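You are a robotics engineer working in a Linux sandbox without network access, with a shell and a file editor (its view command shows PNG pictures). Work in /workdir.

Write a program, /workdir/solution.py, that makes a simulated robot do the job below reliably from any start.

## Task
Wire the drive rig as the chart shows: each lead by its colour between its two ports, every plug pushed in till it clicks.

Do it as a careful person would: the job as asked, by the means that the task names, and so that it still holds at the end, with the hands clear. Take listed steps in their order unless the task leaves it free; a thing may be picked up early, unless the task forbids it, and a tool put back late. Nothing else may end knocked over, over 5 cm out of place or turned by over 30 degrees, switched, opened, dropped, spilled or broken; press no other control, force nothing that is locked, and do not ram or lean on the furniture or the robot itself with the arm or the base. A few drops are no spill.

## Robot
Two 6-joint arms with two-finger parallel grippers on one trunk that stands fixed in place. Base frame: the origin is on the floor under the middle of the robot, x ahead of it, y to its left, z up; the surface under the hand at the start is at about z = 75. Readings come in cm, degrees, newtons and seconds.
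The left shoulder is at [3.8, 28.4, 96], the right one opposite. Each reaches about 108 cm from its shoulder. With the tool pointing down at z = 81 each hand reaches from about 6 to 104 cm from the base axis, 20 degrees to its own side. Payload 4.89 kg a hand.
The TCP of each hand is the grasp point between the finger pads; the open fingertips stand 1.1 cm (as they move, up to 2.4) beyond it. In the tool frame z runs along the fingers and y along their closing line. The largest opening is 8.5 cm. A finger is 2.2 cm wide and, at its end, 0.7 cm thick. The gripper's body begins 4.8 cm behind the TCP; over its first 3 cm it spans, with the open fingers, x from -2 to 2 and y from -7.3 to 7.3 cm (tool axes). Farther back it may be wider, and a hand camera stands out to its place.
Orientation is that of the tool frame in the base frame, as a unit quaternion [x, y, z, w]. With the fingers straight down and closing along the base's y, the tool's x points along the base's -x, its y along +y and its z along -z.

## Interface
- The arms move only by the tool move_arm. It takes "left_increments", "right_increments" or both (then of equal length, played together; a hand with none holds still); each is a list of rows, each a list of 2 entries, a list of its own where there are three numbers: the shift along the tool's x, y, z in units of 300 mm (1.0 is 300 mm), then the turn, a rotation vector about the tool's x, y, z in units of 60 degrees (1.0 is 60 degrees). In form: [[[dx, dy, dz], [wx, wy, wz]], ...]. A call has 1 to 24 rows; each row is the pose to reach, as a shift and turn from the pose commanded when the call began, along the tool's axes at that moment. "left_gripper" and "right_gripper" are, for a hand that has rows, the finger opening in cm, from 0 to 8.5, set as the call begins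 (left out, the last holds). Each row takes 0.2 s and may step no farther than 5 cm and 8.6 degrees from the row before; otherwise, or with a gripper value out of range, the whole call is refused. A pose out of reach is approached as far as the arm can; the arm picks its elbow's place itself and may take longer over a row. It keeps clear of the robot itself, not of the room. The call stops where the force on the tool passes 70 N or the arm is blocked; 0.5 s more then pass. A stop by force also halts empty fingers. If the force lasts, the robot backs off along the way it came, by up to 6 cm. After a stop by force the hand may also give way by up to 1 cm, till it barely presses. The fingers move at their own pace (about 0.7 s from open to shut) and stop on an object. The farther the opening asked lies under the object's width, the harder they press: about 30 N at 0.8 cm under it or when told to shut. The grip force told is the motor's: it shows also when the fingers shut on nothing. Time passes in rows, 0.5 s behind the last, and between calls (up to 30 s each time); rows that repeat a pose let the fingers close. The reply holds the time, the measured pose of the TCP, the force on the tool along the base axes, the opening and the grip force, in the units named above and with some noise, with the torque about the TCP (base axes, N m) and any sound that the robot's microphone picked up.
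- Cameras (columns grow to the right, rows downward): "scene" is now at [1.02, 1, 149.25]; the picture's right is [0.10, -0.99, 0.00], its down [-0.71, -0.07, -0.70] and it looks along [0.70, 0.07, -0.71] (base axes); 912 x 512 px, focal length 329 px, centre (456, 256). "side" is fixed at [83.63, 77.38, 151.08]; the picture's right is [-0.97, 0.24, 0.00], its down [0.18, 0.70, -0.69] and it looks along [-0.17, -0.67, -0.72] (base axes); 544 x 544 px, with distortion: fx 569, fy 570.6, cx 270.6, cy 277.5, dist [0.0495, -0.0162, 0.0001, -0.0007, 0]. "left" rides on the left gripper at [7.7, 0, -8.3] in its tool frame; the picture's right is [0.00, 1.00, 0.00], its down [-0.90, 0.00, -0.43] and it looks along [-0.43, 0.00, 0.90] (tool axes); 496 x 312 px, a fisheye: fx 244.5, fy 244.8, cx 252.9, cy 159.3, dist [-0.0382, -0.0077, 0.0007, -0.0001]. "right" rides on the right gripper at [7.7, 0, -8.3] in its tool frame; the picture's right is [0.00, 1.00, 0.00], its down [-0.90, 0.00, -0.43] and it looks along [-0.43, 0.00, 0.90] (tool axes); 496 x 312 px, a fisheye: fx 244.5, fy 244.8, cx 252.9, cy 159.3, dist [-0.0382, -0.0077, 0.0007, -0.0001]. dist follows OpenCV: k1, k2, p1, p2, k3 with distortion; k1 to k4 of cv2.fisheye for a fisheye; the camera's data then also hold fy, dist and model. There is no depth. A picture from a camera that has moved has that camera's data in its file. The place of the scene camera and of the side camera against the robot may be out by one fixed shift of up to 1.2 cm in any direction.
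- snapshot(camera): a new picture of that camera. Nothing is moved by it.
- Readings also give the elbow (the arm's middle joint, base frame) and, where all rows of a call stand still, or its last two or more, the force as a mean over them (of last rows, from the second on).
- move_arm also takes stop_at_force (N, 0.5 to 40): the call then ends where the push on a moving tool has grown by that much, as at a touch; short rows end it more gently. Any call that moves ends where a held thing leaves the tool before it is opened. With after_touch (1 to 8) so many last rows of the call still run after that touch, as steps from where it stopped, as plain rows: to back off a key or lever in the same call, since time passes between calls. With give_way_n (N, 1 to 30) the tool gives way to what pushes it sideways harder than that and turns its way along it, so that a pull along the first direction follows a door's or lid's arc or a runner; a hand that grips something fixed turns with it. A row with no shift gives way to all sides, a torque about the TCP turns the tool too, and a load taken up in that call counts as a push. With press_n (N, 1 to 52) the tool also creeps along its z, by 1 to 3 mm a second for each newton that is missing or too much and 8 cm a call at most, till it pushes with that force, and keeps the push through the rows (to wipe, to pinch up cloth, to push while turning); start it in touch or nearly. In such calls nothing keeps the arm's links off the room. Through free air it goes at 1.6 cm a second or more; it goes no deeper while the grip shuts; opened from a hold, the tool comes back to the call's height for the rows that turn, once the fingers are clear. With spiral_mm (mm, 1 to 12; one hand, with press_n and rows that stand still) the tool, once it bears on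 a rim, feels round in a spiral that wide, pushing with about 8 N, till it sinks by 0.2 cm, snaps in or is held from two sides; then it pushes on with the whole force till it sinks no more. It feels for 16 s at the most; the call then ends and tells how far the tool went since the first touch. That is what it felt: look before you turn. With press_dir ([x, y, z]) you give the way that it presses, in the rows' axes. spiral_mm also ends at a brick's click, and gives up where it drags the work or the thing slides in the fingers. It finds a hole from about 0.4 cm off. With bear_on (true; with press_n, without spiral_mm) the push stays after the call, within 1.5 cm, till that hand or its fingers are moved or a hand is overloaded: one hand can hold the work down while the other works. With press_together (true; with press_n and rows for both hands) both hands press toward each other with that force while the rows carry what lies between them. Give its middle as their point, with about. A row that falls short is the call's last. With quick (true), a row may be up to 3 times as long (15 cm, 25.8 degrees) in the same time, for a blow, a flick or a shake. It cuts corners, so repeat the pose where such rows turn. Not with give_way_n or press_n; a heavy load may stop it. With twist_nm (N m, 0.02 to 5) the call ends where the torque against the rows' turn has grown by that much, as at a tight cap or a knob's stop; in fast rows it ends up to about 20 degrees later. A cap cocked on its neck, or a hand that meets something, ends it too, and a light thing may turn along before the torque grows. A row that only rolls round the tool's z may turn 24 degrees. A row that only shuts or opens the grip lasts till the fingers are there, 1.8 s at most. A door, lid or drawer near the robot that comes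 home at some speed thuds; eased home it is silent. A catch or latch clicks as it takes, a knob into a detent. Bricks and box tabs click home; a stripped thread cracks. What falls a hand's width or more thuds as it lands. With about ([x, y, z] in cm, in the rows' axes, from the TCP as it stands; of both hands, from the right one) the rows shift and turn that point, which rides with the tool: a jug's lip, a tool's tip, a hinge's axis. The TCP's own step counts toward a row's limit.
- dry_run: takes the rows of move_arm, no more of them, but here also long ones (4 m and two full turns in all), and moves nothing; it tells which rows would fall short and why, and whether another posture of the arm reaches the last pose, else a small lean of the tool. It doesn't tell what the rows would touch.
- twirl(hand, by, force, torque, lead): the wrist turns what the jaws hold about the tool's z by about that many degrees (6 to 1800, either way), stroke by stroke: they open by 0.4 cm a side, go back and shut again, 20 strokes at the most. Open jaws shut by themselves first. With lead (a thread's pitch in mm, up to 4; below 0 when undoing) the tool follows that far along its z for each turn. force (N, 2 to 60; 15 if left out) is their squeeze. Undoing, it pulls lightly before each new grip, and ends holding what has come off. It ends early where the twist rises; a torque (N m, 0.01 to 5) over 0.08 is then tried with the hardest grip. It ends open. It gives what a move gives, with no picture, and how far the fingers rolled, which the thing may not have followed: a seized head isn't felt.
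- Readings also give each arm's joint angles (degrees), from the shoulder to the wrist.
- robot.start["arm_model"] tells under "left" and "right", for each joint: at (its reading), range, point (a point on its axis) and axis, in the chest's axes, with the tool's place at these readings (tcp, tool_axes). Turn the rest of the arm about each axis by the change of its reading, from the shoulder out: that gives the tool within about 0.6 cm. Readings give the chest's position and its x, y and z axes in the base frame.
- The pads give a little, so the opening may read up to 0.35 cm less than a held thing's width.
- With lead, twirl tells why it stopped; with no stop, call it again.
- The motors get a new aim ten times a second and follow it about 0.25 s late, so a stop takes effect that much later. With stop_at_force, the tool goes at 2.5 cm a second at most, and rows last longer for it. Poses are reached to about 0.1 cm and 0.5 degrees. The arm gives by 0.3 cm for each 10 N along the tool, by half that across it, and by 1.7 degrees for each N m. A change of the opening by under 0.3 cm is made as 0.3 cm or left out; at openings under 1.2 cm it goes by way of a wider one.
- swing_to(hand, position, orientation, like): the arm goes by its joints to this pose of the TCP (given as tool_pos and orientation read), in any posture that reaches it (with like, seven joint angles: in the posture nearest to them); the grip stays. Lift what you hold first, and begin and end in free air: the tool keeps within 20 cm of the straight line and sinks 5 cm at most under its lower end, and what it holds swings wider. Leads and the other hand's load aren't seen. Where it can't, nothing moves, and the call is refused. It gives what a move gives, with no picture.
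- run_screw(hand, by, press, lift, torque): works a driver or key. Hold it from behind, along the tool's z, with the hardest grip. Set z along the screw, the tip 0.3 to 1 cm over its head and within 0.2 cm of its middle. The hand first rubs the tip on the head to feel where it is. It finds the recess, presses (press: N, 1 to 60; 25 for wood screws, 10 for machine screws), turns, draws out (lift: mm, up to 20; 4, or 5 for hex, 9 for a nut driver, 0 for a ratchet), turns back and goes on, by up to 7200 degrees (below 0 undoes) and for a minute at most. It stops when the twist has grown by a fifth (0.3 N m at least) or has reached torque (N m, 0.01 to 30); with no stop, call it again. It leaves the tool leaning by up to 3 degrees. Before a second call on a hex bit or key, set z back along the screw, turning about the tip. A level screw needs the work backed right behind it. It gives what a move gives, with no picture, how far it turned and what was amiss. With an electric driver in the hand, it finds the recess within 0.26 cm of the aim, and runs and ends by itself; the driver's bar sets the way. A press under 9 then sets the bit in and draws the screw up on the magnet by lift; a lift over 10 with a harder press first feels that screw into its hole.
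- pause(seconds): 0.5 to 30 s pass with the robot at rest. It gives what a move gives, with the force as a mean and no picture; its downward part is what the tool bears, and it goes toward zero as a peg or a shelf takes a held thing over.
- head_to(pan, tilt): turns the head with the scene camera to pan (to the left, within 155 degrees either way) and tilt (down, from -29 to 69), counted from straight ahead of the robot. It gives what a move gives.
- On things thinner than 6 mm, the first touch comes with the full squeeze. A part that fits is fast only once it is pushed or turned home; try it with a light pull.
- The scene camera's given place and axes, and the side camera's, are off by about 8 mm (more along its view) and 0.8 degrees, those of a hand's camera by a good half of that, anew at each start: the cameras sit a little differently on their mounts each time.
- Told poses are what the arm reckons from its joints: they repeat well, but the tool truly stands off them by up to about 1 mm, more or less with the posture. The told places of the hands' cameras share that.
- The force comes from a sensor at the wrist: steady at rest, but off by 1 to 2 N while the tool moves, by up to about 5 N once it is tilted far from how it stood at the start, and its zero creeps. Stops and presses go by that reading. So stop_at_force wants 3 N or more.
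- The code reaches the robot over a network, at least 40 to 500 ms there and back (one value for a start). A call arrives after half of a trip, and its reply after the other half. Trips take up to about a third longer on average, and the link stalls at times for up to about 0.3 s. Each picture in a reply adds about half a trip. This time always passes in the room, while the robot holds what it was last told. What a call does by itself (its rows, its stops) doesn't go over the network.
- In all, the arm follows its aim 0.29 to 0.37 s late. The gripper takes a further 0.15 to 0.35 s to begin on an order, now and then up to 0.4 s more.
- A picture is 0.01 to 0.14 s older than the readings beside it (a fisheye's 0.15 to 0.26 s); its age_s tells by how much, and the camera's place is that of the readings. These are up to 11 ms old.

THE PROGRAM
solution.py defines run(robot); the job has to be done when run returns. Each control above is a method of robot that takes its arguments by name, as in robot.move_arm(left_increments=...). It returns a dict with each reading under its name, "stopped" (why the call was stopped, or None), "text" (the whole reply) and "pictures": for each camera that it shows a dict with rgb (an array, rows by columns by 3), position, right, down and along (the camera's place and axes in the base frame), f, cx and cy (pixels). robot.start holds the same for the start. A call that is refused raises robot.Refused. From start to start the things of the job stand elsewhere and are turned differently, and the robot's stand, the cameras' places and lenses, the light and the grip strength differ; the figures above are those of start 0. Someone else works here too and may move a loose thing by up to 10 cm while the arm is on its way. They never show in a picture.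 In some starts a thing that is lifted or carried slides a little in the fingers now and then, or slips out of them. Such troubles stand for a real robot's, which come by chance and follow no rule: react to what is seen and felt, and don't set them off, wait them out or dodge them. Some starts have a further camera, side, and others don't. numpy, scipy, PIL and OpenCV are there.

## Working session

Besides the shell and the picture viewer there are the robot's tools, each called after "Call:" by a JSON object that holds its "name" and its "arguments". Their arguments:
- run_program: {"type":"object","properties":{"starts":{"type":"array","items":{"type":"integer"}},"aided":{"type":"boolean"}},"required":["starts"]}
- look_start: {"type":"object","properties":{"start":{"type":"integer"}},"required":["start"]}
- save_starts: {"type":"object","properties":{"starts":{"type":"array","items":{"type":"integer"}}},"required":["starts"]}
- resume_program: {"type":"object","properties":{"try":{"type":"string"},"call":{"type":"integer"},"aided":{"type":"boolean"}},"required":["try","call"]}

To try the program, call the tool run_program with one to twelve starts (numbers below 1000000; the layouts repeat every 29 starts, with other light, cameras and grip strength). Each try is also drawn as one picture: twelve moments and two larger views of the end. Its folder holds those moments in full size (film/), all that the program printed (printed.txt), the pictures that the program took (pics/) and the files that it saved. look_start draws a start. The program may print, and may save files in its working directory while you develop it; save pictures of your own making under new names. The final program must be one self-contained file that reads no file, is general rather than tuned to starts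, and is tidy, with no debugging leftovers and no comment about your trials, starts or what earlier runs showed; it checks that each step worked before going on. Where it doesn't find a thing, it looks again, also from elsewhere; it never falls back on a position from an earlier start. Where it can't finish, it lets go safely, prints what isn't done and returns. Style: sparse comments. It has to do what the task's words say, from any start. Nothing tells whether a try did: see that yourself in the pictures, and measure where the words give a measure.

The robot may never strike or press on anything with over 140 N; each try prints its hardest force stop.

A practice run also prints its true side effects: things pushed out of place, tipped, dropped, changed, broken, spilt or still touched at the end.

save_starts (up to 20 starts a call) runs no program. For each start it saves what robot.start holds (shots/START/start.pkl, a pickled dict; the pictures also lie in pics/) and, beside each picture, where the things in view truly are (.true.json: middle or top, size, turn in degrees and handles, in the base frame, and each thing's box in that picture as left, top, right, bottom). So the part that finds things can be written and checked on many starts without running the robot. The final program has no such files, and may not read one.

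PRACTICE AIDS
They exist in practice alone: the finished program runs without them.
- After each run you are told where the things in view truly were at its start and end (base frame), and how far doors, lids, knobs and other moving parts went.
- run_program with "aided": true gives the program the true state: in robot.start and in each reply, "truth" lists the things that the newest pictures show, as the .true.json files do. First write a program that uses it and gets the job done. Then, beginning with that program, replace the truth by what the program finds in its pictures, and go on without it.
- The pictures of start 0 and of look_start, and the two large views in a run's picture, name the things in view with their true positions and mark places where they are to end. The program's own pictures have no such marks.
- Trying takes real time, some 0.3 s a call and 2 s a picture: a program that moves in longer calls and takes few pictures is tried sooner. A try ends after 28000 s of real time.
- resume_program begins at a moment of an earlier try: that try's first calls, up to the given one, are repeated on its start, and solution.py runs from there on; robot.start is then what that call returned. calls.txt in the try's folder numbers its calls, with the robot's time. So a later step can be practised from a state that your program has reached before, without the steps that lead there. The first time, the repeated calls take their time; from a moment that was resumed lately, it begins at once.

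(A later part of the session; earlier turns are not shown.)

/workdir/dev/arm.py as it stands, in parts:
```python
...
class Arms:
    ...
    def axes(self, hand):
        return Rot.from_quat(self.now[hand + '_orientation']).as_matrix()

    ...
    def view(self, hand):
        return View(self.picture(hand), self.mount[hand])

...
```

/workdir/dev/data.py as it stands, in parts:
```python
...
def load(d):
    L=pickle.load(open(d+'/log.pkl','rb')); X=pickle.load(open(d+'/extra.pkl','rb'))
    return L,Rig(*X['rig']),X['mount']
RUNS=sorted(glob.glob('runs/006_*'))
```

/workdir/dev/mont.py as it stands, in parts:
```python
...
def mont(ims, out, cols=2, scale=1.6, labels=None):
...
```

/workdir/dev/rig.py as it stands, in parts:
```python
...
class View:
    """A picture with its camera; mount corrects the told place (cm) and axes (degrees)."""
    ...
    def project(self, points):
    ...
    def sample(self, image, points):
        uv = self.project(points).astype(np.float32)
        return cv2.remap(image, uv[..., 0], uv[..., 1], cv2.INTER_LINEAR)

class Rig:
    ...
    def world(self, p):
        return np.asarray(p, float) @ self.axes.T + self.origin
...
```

```bash
cd /workdir && ls -la . dev && cat dev/rig.py dev/arm.py dev/dbg.py dev/data.py dev/mont.py
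```

```text
.:
total 48
drwxr-xr-x  8 agent agent  4096 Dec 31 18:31 .
drwxr-xr-x 22 root  root   4096 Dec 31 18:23 ..
drwxr-xr-x  2 agent agent  4096 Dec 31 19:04 dev
drwxr-xr-x  2 agent agent  4096 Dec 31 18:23 pics
drwxr-xr-x 18 agent agent  4096 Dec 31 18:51 runs
drwxr-xr-x 31 agent agent  4096 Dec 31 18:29 shots
-rw-r--r--  1 agent agent 14574 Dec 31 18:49 solution.py
drwxr-xr-x  3 agent agent  4096 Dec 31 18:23 start0
drwxr-xr-x  2 agent agent  4096 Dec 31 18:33 v

dev:
total 72
drwxr-xr-x 2 agent agent 4096 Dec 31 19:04 .
drwxr-xr-x 8 agent agent 4096 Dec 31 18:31 ..
-rw-r--r-- 1 agent agent 4368 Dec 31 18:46 arm.py
-rw-r--r-- 1 agent agent  487 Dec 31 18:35 ba0.pkl
-rw-r--r-- 1 agent agent 1937 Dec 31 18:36 base.py
-rw-r--r-- 1 agent agent  323 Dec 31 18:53 data.py
-rw-r--r-- 1 agent agent 1720 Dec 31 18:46 dbg.py
-rw-r--r-- 1 agent agent 1443 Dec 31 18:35 geo.py
-rw-r--r-- 1 agent agent  881 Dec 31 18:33 mont.py
-rw-r--r-- 1 agent agent 7248 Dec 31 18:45 rig.py
-rw-r--r-- 1 agent agent 2147 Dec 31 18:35 t1.py
-rw-r--r-- 1 agent agent  849 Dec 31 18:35 t2.py
-rw-r--r-- 1 agent agent  837 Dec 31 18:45 t3.py
-rw-r--r-- 1 agent agent  980 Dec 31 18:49 t4.py
-rw-r--r-- 1 agent agent  442 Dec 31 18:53 t5.py
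-rw-r--r-- 1 agent agent 2093 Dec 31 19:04 t6.py
import numpy as np, cv2
from scipy.optimize import least_squares
from scipy.spatial.transform import Rotation as Rot

TABLE = 75.0
# Rig frame: origin on the table under the middle of the port row, x into the boxes, y to the left.
PORT_Y = np.array([33.75, 24.25, 14.75, 9.75, 4.75, -0.25, -9.75, -19.25, -24.25, -33.75])
PORT_Z = 3.6
SQUARE = (5, 7, 8, 9)
BOXES = (('yellow', 33.75, 4.2), (None, 24.25, 2.75), ('red', 7.25, 10.6), (None, -9.75, 2.75),
         ('green', -21.75, 5.4), ('blue', -33.75, 2.9))
BOX_TOP = 6.5

def rot_z(a):
    return Rot.from_euler('z', a, degrees=True).as_matrix()

class View:
    """A picture with its camera; mount corrects the told place (cm) and axes (degrees)."""
    def __init__(self, pic, mount=np.zeros(6)):
        self.pic = pic
        self.rgb = pic['rgb']
        axes = np.array([pic['right'], pic['down'], pic['along']], float).T
        self.at = np.array(pic['position'], float) + axes @ mount[:3]
        self.axes = axes @ Rot.from_rotvec(mount[3:], degrees=True).as_matrix()

    def project(self, points):
        pic = self.pic
        q = (np.asarray(points, float) - self.at) @ self.axes
        if pic.get('model') == 'fisheye':
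            r = np.maximum(np.hypot(q[..., 0], q[..., 1]), 1e-9)
            t = np.arctan2(r, q[..., 2])
            s = t * np.polyval([*pic['dist'][::-1], 1], np.minimum(t, 1.6) ** 2) / r
        else:
            s = 1 / np.maximum(q[..., 2], 1e-3)
        return np.stack([pic['cx'] + pic['f'] * q[..., 0] * s,
                         pic['cy'] + pic.get('fy', pic['f']) * q[..., 1] * s], -1)

    def sample(self, image, points):
        uv = self.project(points).astype(np.float32)
        return cv2.remap(image, uv[..., 0], uv[..., 1], cv2.INTER_LINEAR)

class Rig:
    def __init__(self, x, y, z, yaw):
        self.origin, self.yaw, self.axes = np.array([x, y, z], float), yaw, rot_z(yaw)
    def world(self, p):
        return np.asarray(p, float) @ self.axes.T + self.origin
    def local(self, p):
        return (np.asarray(p, float) - self.origin) @ self.axes
    def port(self, k):
        return self.world([0, PORT_Y[k], PORT_Z])

def tints(rgb):
    c = cv2.GaussianBlur(rgb.astype(np.float32), (0, 0), 1.0)
    r, g, b = np.moveaxis(c / (c.sum(-1, keepdims=True) + 30), -1, 0)
    raw = {'red': r - np.maximum(g, b) - 0.05, 'green': g - np.maximum(r, b),
           'blue': b - np.maximum(r, g) - 0.1, 'yellow': np.minimum(r, g) - b - 0.08}
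    return {k: np.clip(v / 0.12, 0, 1) for k, v in raw.items()}

def rough_rig(view):
    """The pose at which the four coloured boxes best cover their colours, and its score."""
    tint = tints(view.rgb)
    def scores(poses):
        total = np.zeros(len(poses))
        c, s = np.cos(np.radians(poses[:, 2:])), np.sin(np.radians(poses[:, 2:]))
        for colour, y, half in BOXES:
            if colour is None:
                continue
            inside = [(0, y + half * k, z) for k in (-0.8, 0, 0.8) for z in (1.8, 3.0, 4.3)]
            outside = [(0, y + (half + 1.8) * k, 2.5) for k in (-1, 1)] + [(-0.8, y + half * k, 0.2) for k in (-0.6, 0.6)]
            p = np.array(inside + outside)
            w = np.r_[np.full(len(inside), 1 / len(inside)), np.full(len(outside), -1 / len(outside))]
            pts = np.stack([poses[:, :1] + c * p[:, 0] - s * p[:, 1], poses[:, 1:2] + s * p[:, 0] + c * p[:, 1],
                            TABLE + p[:, 2] + 0 * c], -1)
            total += view.sample(tint[colour], pts) @ w
        return total
    best = np.array([82.0, 0, 0])
    for span, step in (((26, 30, 24), (2, 2, 3)), ((3, 3, 4), (0.3, 0.3, 0.5))):
        grid = np.stack(np.meshgrid(*[np.arange(-a, a + b / 2, b) for a, b in zip(span, step)]), -1).reshape(-1, 3) + best
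        score = scores(grid)
        near = score > score.max() - 0.1
        best = grid[near].mean(0) if step[0] < 1 else grid[score.argmax()]
    return Rig(best[0], best[1], TABLE, best[2]), score.max() / 4

FACE_PX = 0.04
def port_template(square):
    half = np.array([1.0, 0.8] if square else [0.65, 0.65])
    y, z = np.meshgrid(*[np.arange(-round(h / FACE_PX), round(h / FACE_PX) + 1) * FACE_PX for h in half])
    edge = np.maximum(abs(y) - 0.64, abs(z) - 0.44) if square else np.hypot(y, z) - 0.29
    return np.clip(edge / 0.12 + 0.5, 0, 1).astype(np.float32)

def port_response(view, rig, k, reach, depth=0.0):
    """How like port k the rig's face looks at offsets of up to reach from its expected place."""
    template = port_template(k in SQUARE)
    n = round(reach / FACE_PX)
    y, z = np.meshgrid(*[(np.arange(m + 2 * n) - (m - 1) / 2 - n) * FACE_PX for m in template.shape[::-1]])
    points = rig.world(np.stack([depth + 0 * y, PORT_Y[k] + y, PORT_Z + z], -1))
    patch = view.sample(view.rgb.max(-1).astype(np.float32), points)
    response = cv2.matchTemplate(patch, template, cv2.TM_CCOEFF_NORMED)
    return np.where(cv2.matchTemplate((patch < 8).astype(np.float32), template * 0 + 1, cv2.TM_CCORR) > 3, 0, response)

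def peak(response):
    i, j = np.unravel_index(response.argmax(), response.shape)
    if not (0 < i < response.shape[0] - 1 and 0 < j < response.shape[1] - 1):
        return np.zeros(2), 0.0
    def vertex(a, b, c):
        return 0.5 * (a - c) / min(a - 2 * b + c, -1e-9)
    at = np.array([j + vertex(*response[i, j - 1:j + 2]), i + vertex(*response[i - 1:i + 2, j])])
    return (at - (np.array(response.shape[::-1]) - 1) / 2) * FACE_PX, response[i, j]

def ports_in_view(view, rig):
    out = []
    for k in range(len(PORT_Y)):
        d = rig.local(view.at) - [0, PORT_Y[k], PORT_Z]
        u, v = view.project(rig.port(k))
        if np.linalg.norm(d) < 32 and -d[0] > 0.5 * np.linalg.norm(d) and 10 < u < view.rgb.shape[1] - 10 and 10 < v < view.rgb.shape[0] - 10:
            out.append(k)
    return out

def find_ports(view, rig, reach):
    """Pixels of the ports, matched first as one row and then one by one."""
    ks = ports_in_view(view, rig)
    if not ks:
        return {}
    best = (-1, rig)
    for depth in np.arange(-reach, reach + 0.1, 0.5):
        total = sum(np.clip(cv2.dilate(port_response(view, rig, k, reach, depth), np.ones((5, 5))), 0, 1) ** 3 for k in ks)
        shift, score = peak(cv2.GaussianBlur(total, (0, 0), 2))
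        if score > best[0]:
            best = (score, Rig(*rig.world([depth, *shift]), rig.yaw))
    found = {}
    for k in ks:
        shift, score = peak(port_response(view, best[1], k, 0.5))
        if score > 0.75:
            found[k] = view.project(best[1].world([0, PORT_Y[k] + shift[0], PORT_Z + shift[1]]))
    return found

def adjust(sights, rig, mounts):
    """Fits the rig's pose and both cameras' mounts to the seen ports."""
    def unpack(x):
        return Rig(*x[:4]), {'left': x[4:10], 'right': x[10:16]}
    def residual(x):
        r, m = unpack(x)
        parts = [(View(pic, m[hand]).project([r.port(k) for k in found]) - list(found.values())).ravel()
                 for hand, pic, found in sights if found]
        return np.r_[np.concatenate(parts) / 0.5, x[4:] / 0.6, (x[2] - TABLE) / 1.0]
    fit = least_squares(residual, np.r_[rig.origin, rig.yaw, mounts['left'], mounts['right']], loss='soft_l1', f_scale=1.5)
    return *unpack(fit.x), 0.5 * np.median(abs(fit.fun))

HANDS = {'left': 1, 'right': -1}
DOWN = np.diag([-1.0, 1, -1])

def tool_axes(yaw, pitch=0.0, roll=0.0):
    """Fingers down, camera behind them facing the heading yaw; pitch swings the fingertips forward."""
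    return Rot.from_euler('ZYX', [yaw, -pitch, roll], degrees=True).as_matrix() @ DOWN

def wrap(a):
    return (a + 180) % 360 - 180

class Arms:
    """Poses are [x, y, z, yaw, pitch, roll] of the TCP."""
    def __init__(self, robot):
        self.robot, self.now = robot, robot.start
        self.aim_yaw = dict.fromkeys(HANDS, 0.0)
        self.heard = []
        self.mount = {hand: np.zeros(6) for hand in HANDS}

    def axes(self, hand):
        return Rot.from_quat(self.now[hand + '_orientation']).as_matrix()

    def pose(self, hand):
        yaw, pitch, roll = Rot.from_matrix(self.axes(hand) @ DOWN).as_euler('ZYX', degrees=True)
        yaw = self.aim_yaw[hand] + wrap(yaw - self.aim_yaw[hand])
        return np.array([*self.now[hand + '_tool_pos'], yaw, -pitch, roll])

    def width(self, hand):
        return self.now[hand + '_gripper_width']

    def force(self, hand):
        return np.array(self.now[hand + '_ft_force'])

    def call(self, **args):
        self.now = self.robot.move_arm(**args)
        if self.now.get('heard'):
            self.heard.append(self.now['heard'])
        return self.now['stopped']

    def move(self, paths, grips=None, step=4.5, hold=0, **options):
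        """Takes each hand through its poses in straight lines; returns why it was stopped, if it was."""
        tracks = {}
        for hand, path in paths.items():
            track = [self.pose(hand)]
            for goal in np.array(path, float).reshape(-1, 6):
                start = track[-1]
                n = int(np.ceil(max(np.linalg.norm((goal - start)[:3]) / step, np.linalg.norm((goal - start)[3:]) / 7.0, 1)))
                track += [start + (goal - start) * k / n for k in range(1, n + 1)]
            tracks[hand] = track[1:]
        total = max(map(len, tracks.values())) + hold
        for first in range(0, total, 22):
            args, count = dict(options), min(22, total - first)
            for hand, track in tracks.items():
                at, axes = self.pose(hand)[:3], self.axes(hand)
                poses = [track[min(first + k, len(track) - 1)] for k in range(count)]
                args[hand + '_increments'] = [
                    [((p[:3] - at) @ axes / 30).tolist(),
                     (Rot.from_matrix(axes.T @ tool_axes(*p[3:])).as_rotvec(degrees=True) / 60).tolist()] for p in poses]
                self.aim_yaw[hand] = poses[-1][3]
                if grips and hand in grips:
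                    args[hand + '_gripper'] = grips[hand]
            if self.call(**args):
                break
        return self.now['stopped']

    def go(self, hand, *path, grip=None, **options):
        return self.move({hand: path}, None if grip is None else {hand: grip}, **options)

    def stay(self, hand, rows=1, grip=None, **options):
        if grip is not None:
            options[hand + '_gripper'] = grip
        return self.call(**{hand + '_increments': [[[0, 0, 0], [0, 0, 0]]] * rows}, **options)

    def picture(self, camera):
        return self.robot.snapshot(camera=camera)['pictures'][camera]

    def view(self, hand):
        return View(self.picture(hand), self.mount[hand])

def park_pose(hand):
    return [50, 48 * HANDS[hand], 102, 0, 0, 0]

CAL_VIEWS = ((-13, 24, 9, 0, 25), (-10, 22, 8, 35, 10), (-14, 18, 10, 0, 45), (-9, 19, 8, -35, 10), (-7, 17, 6.5, 0, 10))
def locate_rig(arms):
    arms.move({h: [park_pose(h)] for h in HANDS}, dict.fromkeys(HANDS, 8.5))
    rig, score = rough_rig(View(arms.picture('scene')))
    sights = []
    for n, (x, y, z, yaw, pitch) in enumerate(CAL_VIEWS):
        arms.move({h: [[*rig.world([x, y * s, z]), rig.yaw + yaw * s, pitch, 0]] for h, s in HANDS.items()}, hold=2)
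        for h in HANDS:
            pic = arms.picture(h)
            sights.append((h, pic, find_ports(View(pic, arms.mount[h]), rig, 3.0 if n == 0 else 1.5)))
        rig, arms.mount, err = adjust(sights, rig, arms.mount)
    sights = [(h, pic, find_ports(View(pic, arms.mount[h]), rig, 0.5)) for h, pic, _ in sights]
    rig, arms.mount, err = adjust(sights, rig, arms.mount)
    print('rig', rig.origin, rig.yaw, arms.mount, err, [len(s[2]) for s in sights])
    return rig

import pickle
np.set_printoptions(precision=2, suppress=True, linewidth=200)
class Spy:
    def __init__(s, robot):
        s._r = robot; s.log = []; s.last = robot.start; s.tag = ''; s.truth = robot.start.get('truth'); s.n = 0
    def __getattr__(s, k):
        f = getattr(s._r, k)
        if k in ('start', 'Refused'): return f
        def g(**a):
            r = f(**a); s.n += 1
            if k == 'snapshot':
                s.truth = r.get('truth')
                s.log.append((s.tag, a['camera'], r['pictures'][a['camera']], {**{q: v for q, v in s.last.items() if q not in ('pictures', 'arm_model')}, 'truth': s.truth, 'call': s.n}))
            elif 'time' in r and k != 'dry_run': s.last = r
            return r
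        return g
    def save(s, **extra):
        pickle.dump(s.log, open('log.pkl', 'wb')); pickle.dump(extra, open('extra.pkl', 'wb'))
def tplugs(truth, c):
    lead = [t for t in truth if t['name'] == c + ' lead'][0]
    out = []
    for t in truth:
        if t['name'] == c + ' plug':
            p = np.array(t['centre']); q = min(lead['corners'], key=lambda q: np.linalg.norm(p - q))
            hd = np.degrees(np.arctan2(*(p - q)[1::-1]))
            for y in (t['yaw'] + 90, t['yaw'] - 90):
                if abs(wrap(y - hd)) < 8: hd = wrap(y)
            out.append((p, hd, t))
    return sorted(out, key=lambda q: q[0][1])
def show(tag, a, h):
    r = a.now
    print(tag, r['time'], a.pose(h), 'F', r[h + '_ft_force'], 'T', r[h + '_torque'], 'w', r[h + '_gripper_width'], r[h + '_finger_force'], (r['stopped'] or '')[:90], r.get('heard', ''), r.get(f'the {h} tool went since the first touch', ''))
def unit(a): return np.array([np.cos(np.radians(a)), np.sin(np.radians(a)), 0])
import sys, pickle, glob; sys.path.insert(0,'dev')
exec(open('dev/rig.py').read()); exec(open('dev/arm.py').read()); exec(open('dev/dbg.py').read())
def load(d):
    L=pickle.load(open(d+'/log.pkl','rb')); X=pickle.load(open(d+'/extra.pkl','rb'))
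    return L,Rig(*X['rig']),X['mount']
RUNS=sorted(glob.glob('runs/006_*'))
import sys, pickle, cv2, numpy as np
def mont(ims, out, cols=2, scale=1.6, labels=None):
    o=[]
    for i,im in enumerate(ims):
        im=cv2.resize(np.ascontiguousarray(im[...,::-1]),None,fx=scale,fy=scale,interpolation=cv2.INTER_CUBIC)
        if labels: cv2.putText(im,str(labels[i]),(5,20),0,0.6,(0,0,255),2)
        o.append(im)
    H=max(i.shape[0] for i in o); W=max(i.shape[1] for i in o)
    o=[cv2.copyMakeBorder(i,0,H-i.shape[0],0,W-i.shape[1],0) for i in o]
    while len(o)%cols: o.append(np.zeros_like(o[0]))
    cv2.imwrite(out,np.vstack([np.hstack(o[r:r+cols]) for r in range(0,len(o),cols)]))
if __name__=='__main__':
    L=pickle.load(open(sys.argv[1],'rb')); idx=eval(sys.argv[2])
    mont([L[i][2]['rgb'] for i in idx], sys.argv[3], int(sys.argv[4]) if len(sys.argv)>4 else 2, float(sys.argv[5]) if len(sys.argv)>5 else 1.6, [f'{i} {L[i][0]}' for i in idx])
```

View /workdir/v/a.png

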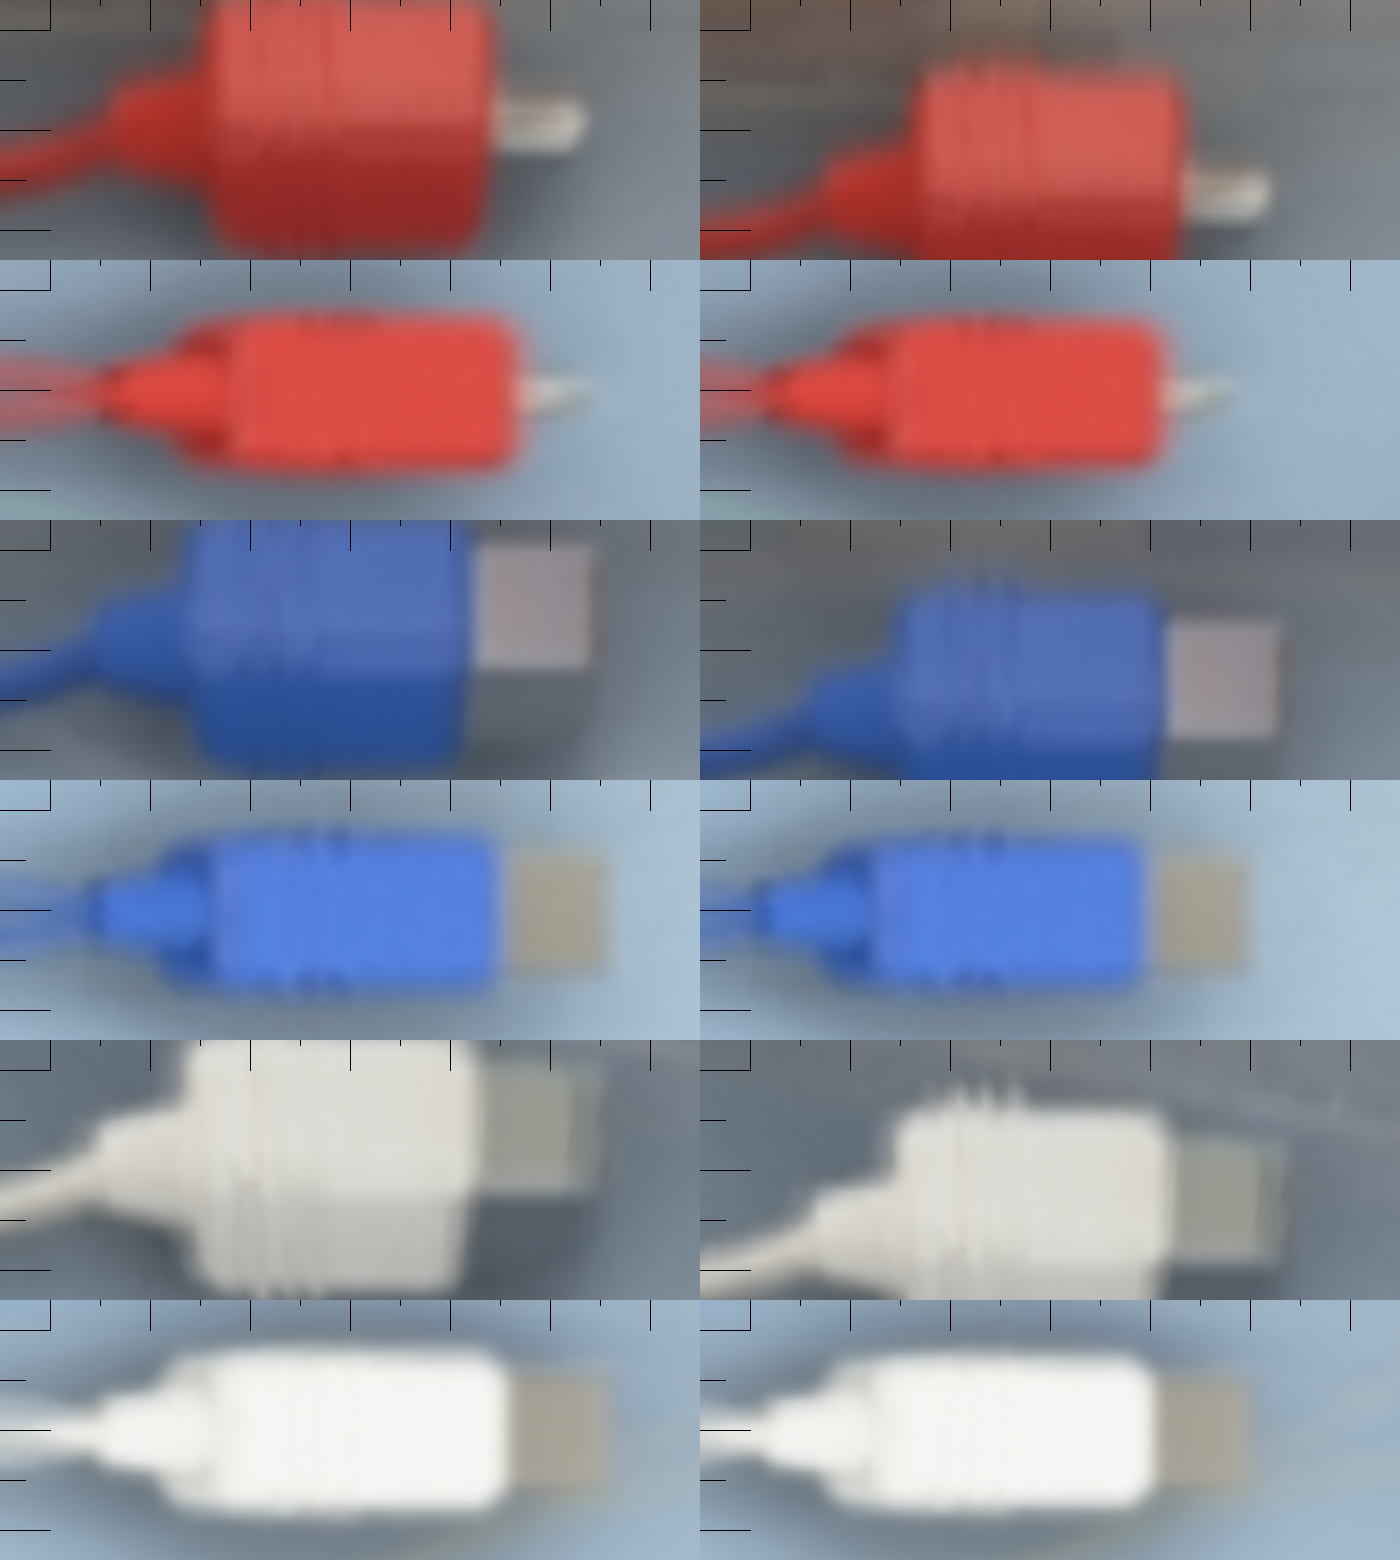

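```bash
cd /workdir && cat > dev/t7.py <<'E'
exec(open('dev/data.py').read())
S=pickle.load(open('shots/0/start.pkl','rb'))
m=S['arm_model']
for k,v in m.items():
    if k=='left':
        print(k)
        for q,w in v.items():
            if isinstance(w,list) and isinstance(w[0],dict):
                for j in w: print('  ',j)
            else: print(q,w)
    elif k!='right': print(k,v)
print([ (j.get('range')) for j in m['right']['joints']] if 'joints' in m['right'] else m['right'])
L,rig,mo=load(RUNS[0])
for e in L:
    if e[0]=='scene':
        for t in e[3]['truth']:
            if 'red' in t['name'] or not any(w in t['name'] for w in ('plug','lead')): print({k:v for k,v in t.items() if k!='box'})
print([(i,e[0],e[1]) for i,e in enumerate(L)])
E
python3 dev/t7.py | cut -c1-420
```

```text
left
at [9.32, 0.37, 0.0, 99.61, 99.88, 90.03, 9.34]
range [[-170.0, 170.0], [-95.0, 112.0], [0.0, 0.0], [2.0, 164.0], [-66.0, 273.0], [-170.0, 170.0], [-175.0, 175.0]]
point [[6.0, 42.0, 0.0], [3.76, 28.38, 0.0], [3.76, 28.38, 0.0], [6.16, 41.26, 42.5], [44.25, 35.01, 35.7], [42.2, 22.48, 35.7], [52.05, 20.87, 25.69]]
axis [[0.0, 0.0, -1.0], [0.162, 0.9868, 0.0], [0.0, 0.0, 0.0], [0.162, 0.9868, 0.0], [-0.162, -0.9868, 0.0], [0.9868, -0.162, -0.0018], [0.0016, -0.0008, 1.0]]
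slides [False, False, False, False, False, False, False]
tcp [52.02, 20.88, 11.48]
tool_axes [[-1.0, -0.0004, 0.0016], [-0.0004, 1.0, 0.0008], [-0.0016, 0.0008, -1.0]]
{'at': [5.86, 15.19, 0.0, 87.41, 102.52, 89.58, 6.17], 'range': [[-170.0, 170.0], [-95.0, 112.0], [0.0, 0.0], [2.0, 164.0], [-66.0, 273.0], [-170.0, 170.0], [-175.0, 175.0]], 'point': [[6.0, -42.0, 0.0], [4.59, -28.27, 0.0], [4.59, -28.27, 0.0], [17.01, -40.17, 41.02], [55.06, -36.26, 32.47], [53.76, -23.63, 32.47], [63.69, -22.53, 22.46]], 'axis': [[0.0, 0.0, 1.0], [-0.1021, 0.9948, 0.0], [0.0, 0.0, 0.0], [-0.1021, 
{'name': 'red lead', 'centre': [86.6, 12.6, 75.3], 'corners': [[87.1, 26.8, 75.7], [87.1, 26.8, 75.7], [86.1, -1.6, 75.7], [86.1, -1.6, 75.7]], 'top_z': 75.7}
{'name': 'red plug', 'centre': [87.2, 29.0, 75.7], 'size': [1.5, 1.4, 4.6], 'yaw': -2.0, 'tilt': 90, 'foot_top_z': [75.0, 76.4]}
{'name': 'red plug', 'centre': [86.0, -3.8, 75.7], 'size': [1.5, 1.4, 4.6], 'yaw': 178.0, 'tilt': 90, 'foot_top_z': [75.0, 76.4]}
[(0, 'cal', 'scene'), (1, 'cal', 'left'), (2, 'cal', 'right'), (3, 'cal', 'left'), (4, 'cal', 'right'), (5, 'cal', 'left'), (6, 'cal', 'right'), (7, 'cal', 'left'), (8, 'cal', 'right'), (9, 'cal', 'left'), (10, 'cal', 'right'), (11, 'survey', 'left'), (12, 'survey', 'right'), (13, 'survey', 'left'), (14, 'survey', 'right'), (15, 'scene', 'scene'), (16, 'close green 70.2 6.2', 'left'), (17, 'close yellow 63.5 2.5', 'l
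```

```bash
cd /workdir && cat > dev/t8.py <<'E'
exec(open('dev/data.py').read())
from mont import mont
for s in range(29):
    S=pickle.load(open(f'shots/{s}/start.pkl','rb'))
    if s<8: print(s,S['chest position'],S['chest axes'][0],S['head pan, tilt'],S['arm_model']['left']['point'][0], list(S['pictures']))
ims=[];lab=[]
for d in RUNS[:4]:
    L,rig,mo=load(d)
    for i in (11,12,14):
        ims.append(L[i][2]['rgb']); lab.append(d[-7:]+' '+str(i))
mont(ims,'v/a.png',3,1.25,lab)
E
python3 dev/t8.py
```

```text
0 [-0.0, 0.0, 95.99] [1.0, -0.0002, 0.0] [6.0, 45.4] [6.0, 42.0, 0.0] ['scene', 'right', 'left', 'side']
1 [0.01, -0.01, 96.0] [1.0, -0.0002, 0.0] [-2.9, 43.4] [6.0, 42.0, 0.0] ['scene', 'right', 'left', 'side']
2 [0.01, 0.0, 96.01] [1.0, -0.0002, 0.0] [7.9, 45.6] [6.0, 42.0, 0.0] ['scene', 'right', 'left', 'side']
3 [0.0, -0.01, 96.01] [1.0, 0.0, 0.0] [-11.5, 49.1] [6.0, 42.0, 0.0] ['scene', 'right', 'left', 'side']
4 [0.0, -0.01, 96.01] [1.0, -0.0002, 0.0] [-6.9, 46.7] [6.0, 42.0, 0.0] ['scene', 'right', 'left', 'side']
5 [-0.01, 0.01, 96.0] [1.0, -0.0002, 0.0] [4.4, 46.0] [6.0, 42.0, 0.0] ['scene', 'right', 'left', 'side']
6 [-0.02, 0.0, 96.01] [1.0, -0.0002, 0.0] [-6.0, 46.8] [6.0, 42.0, 0.0] ['scene', 'right', 'left', 'side']
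7 [0.01, -0.02, 95.98] [1.0, -0.0002, 0.0] [8.2, 34.8] [6.0, 42.0, 0.0] ['scene', 'right', 'left', 'side']
```

View /workdir/v/a.png

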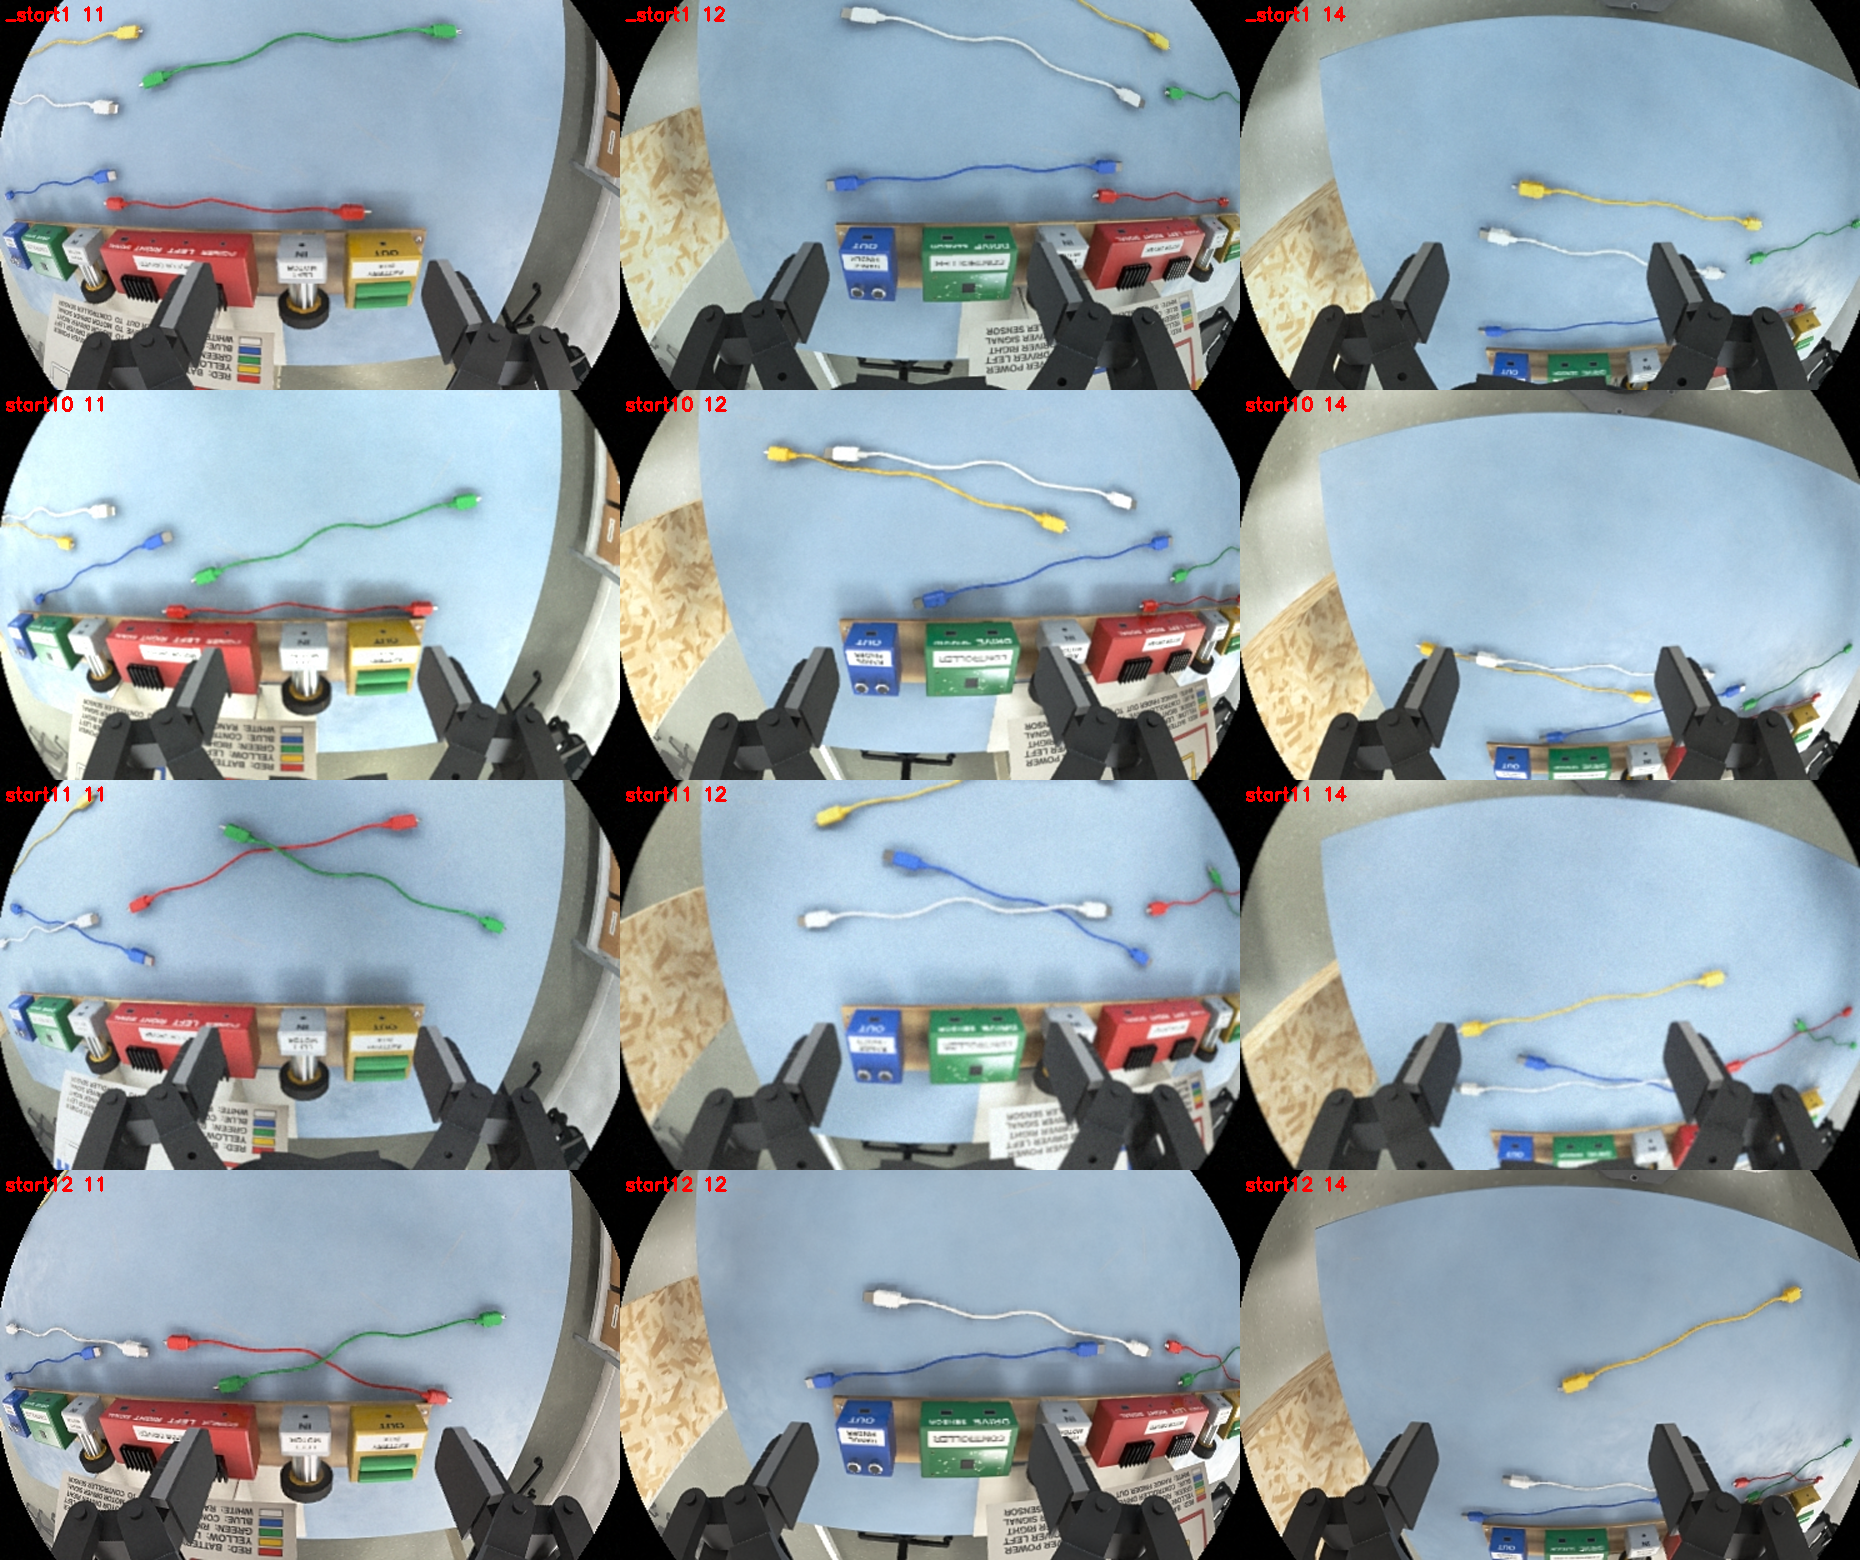

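```bash
cd /workdir && cat > dev/see.py <<'E'

COLOURS = ('red', 'yellow', 'green', 'blue', 'white')
TIP = 2.4

def gripper_boxes(width):
    """The gripper as boxes (low corner, high corner) in the tool frame."""
    h = width / 2
    side = [((-1.1, h, -1.2), (1.1, h + 0.7, TIP)), ((-1.1, h, -1.2), (1.1, h + 1.3, 1.7)),
            ((-1.4, h, -3.2), (1.4, h + 3.0, -1.0)), ((-1.9, 0, -5.0), (1.9, h + 3.8, -3.2)),
            ((-1.9, 0, -10.3), (1.9, 7.0, -5.0))]
    mirrored = [((lo[0], -hi[1], lo[2]), (hi[0], -lo[1], hi[2])) for lo, hi in side]
    return side + mirrored + [((-5.6, -3.8, -20), (3.8, 3.8, -8.2)), ((3.8, -1.8, -11), (9.5, 1.8, -8))]

def box_points(lo, hi, step):
    return np.stack(np.meshgrid(*[np.linspace(a, b, int(np.ceil((b - a) / step)) + 1) for a, b in zip(lo, hi)]), -1).reshape(-1, 3)

def clear_pixels(view, at, axes, width):
    """Where a hand camera's picture shows neither its own fingers nor the lens's rim."""
    mask = np.zeros(view.rgb.shape[:2], np.uint8)
    cv2.circle(mask, (int(view.pic['cx']), int(view.pic['cy'])), int(0.97 * view.pic['f']), 1, -1)
    hidden = np.zeros_like(mask)
    for lo, hi in gripper_boxes(width)[:10]:
        pixels = view.project(box_points(lo, hi, 1.5) @ axes.T + at)
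        cv2.fillConvexPoly(hidden, cv2.convexHull(np.clip(pixels, -2000, 2000).astype(np.int32)), 1)
    mask[cv2.dilate(hidden, np.ones((7, 7))) > 0] = 0
    mask[[0, -1]] = mask[:, [0, -1]] = 0
    return mask

class Grid:
    """Square cells over the table in the rig's frame; rows run along x and columns along y."""
    def __init__(self, low, high, cell):
        self.low, self.cell = np.array(low, float), cell
        self.xy = np.stack(np.meshgrid(*[np.arange(a, b, cell) for a, b in zip(low, high)], indexing='ij'), -1)
        self.shape = self.xy.shape[:2]

    def read(self, image, xy):
        ij = (np.asarray(xy, float)[..., :2] - self.low) / self.cell
        return ndimage.map_coordinates(image, np.moveaxis(ij, -1, 0), order=1)

    def blur(self, image, sigma):
        return cv2.GaussianBlur(image, (0, 0), sigma / self.cell)

def ramp(v, a, b):
    return np.clip((v - a) / (b - a), 0, 1)

def contrast(view, rig, grid, z):
    """Log colour of the plane at height z against the bare table round it, and the weight of each cell."""
    points = rig.world(np.dstack([grid.xy, np.full(grid.shape, z)]))
    ray = points - view.at
    distance = np.linalg.norm(ray, axis=-1)
    sharp = view.pic['f'] * -ray[..., 2] / distance ** 2
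    valid = (view.sample(view.clear.astype(np.float32), points) > 0.99) & (sharp > 2.2) & (-ray[..., 2] > 0.5 * distance)
    valid &= (grid.xy[..., 0] < -0.3) | (abs(grid.xy[..., 1]) > BOARD_Y)
    log = np.log(view.sample(view.rgb.astype(np.float32), points) + 8)
    if valid.sum() < 50:
        return log * 0, np.zeros(grid.shape, np.float32)
    tone = log - log.mean(-1, keepdims=True)
    usual = np.median(tone[valid][::7], axis=0)
    small = lambda image: cv2.resize(image.astype(np.float32), None, fx=grid.cell / 0.45, fy=grid.cell / 0.45, interpolation=cv2.INTER_AREA)
    large = lambda image: cv2.resize(image.astype(np.float32), grid.shape[::-1])
    bare = valid & (np.linalg.norm(tone - usual, axis=-1) < 0.2)
    share = cv2.GaussianBlur(small(bare), (0, 0), 6)
    fill = cv2.GaussianBlur(small(log * bare[..., None]), (0, 0), 6) / (share[..., None] + 1e-6)
    coarse = np.where(small(bare)[..., None] > 0.99, small(log), fill)
    ground = large(cv2.medianBlur(np.clip((coarse - 3) * 98, 0, 255).astype(np.uint8), 13)) / 98 + 3.005
    off = ndimage.binary_opening(small(valid & ~bare) > 0.5, np.ones((9, 9)))
    valid &= large(ndimage.binary_dilation(off, iterations=3)) < 0.5
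    return (log - ground) * valid[..., None], (valid * sharp ** 2).astype(np.float32)
E
sed -i 's/^BOX_TOP = 6.5/BOX_TOP = 6.5\nBOARD_Y = 41.0/; s/^from scipy.optimize import least_squares/from scipy import ndimage\nfrom scipy.optimize import least_squares/' dev/rig.py
cat >> dev/data.py <<'E'
exec(open('dev/see.py').read())
from mont import mont
def mkview(e,mo):
    tag,cam,pic,r=e
    v=View(pic,mo[cam]); v.clear=clear_pixels(v,np.array(r[cam+'_tool_pos']),Rot.from_quat(r[cam+'_orientation']).as_matrix(),r[cam+'_gripper_width'])
    return v
E
cat > dev/t8.py <<'E'
exec(open('dev/data.py').read())
import time
g=Grid((-52,-76),(6,76),0.15)
ims=[];lab=[]
for d in RUNS:
    L,rig,mo=load(d)
    t=time.time()
    num=0;den=0
    for i in (11,12,13,14):
        D,w=contrast(mkview(L[i],mo),rig,g,0.7)
        num=num+D*(w**2)[...,None]; den=den+w**2
    D=num/(den[...,None]+1e-6)
    im=np.clip(128+D*250,0,255).astype(np.uint8); im[den==0]=0
    ims.append(im[::-1,::-1]); lab.append(d[-7:])
print(time.time()-t)
mont(ims[:10],'v/a.png',2,0.95,lab)
E
python3 dev/t8.py
```

```text
0.3171119689941406
```

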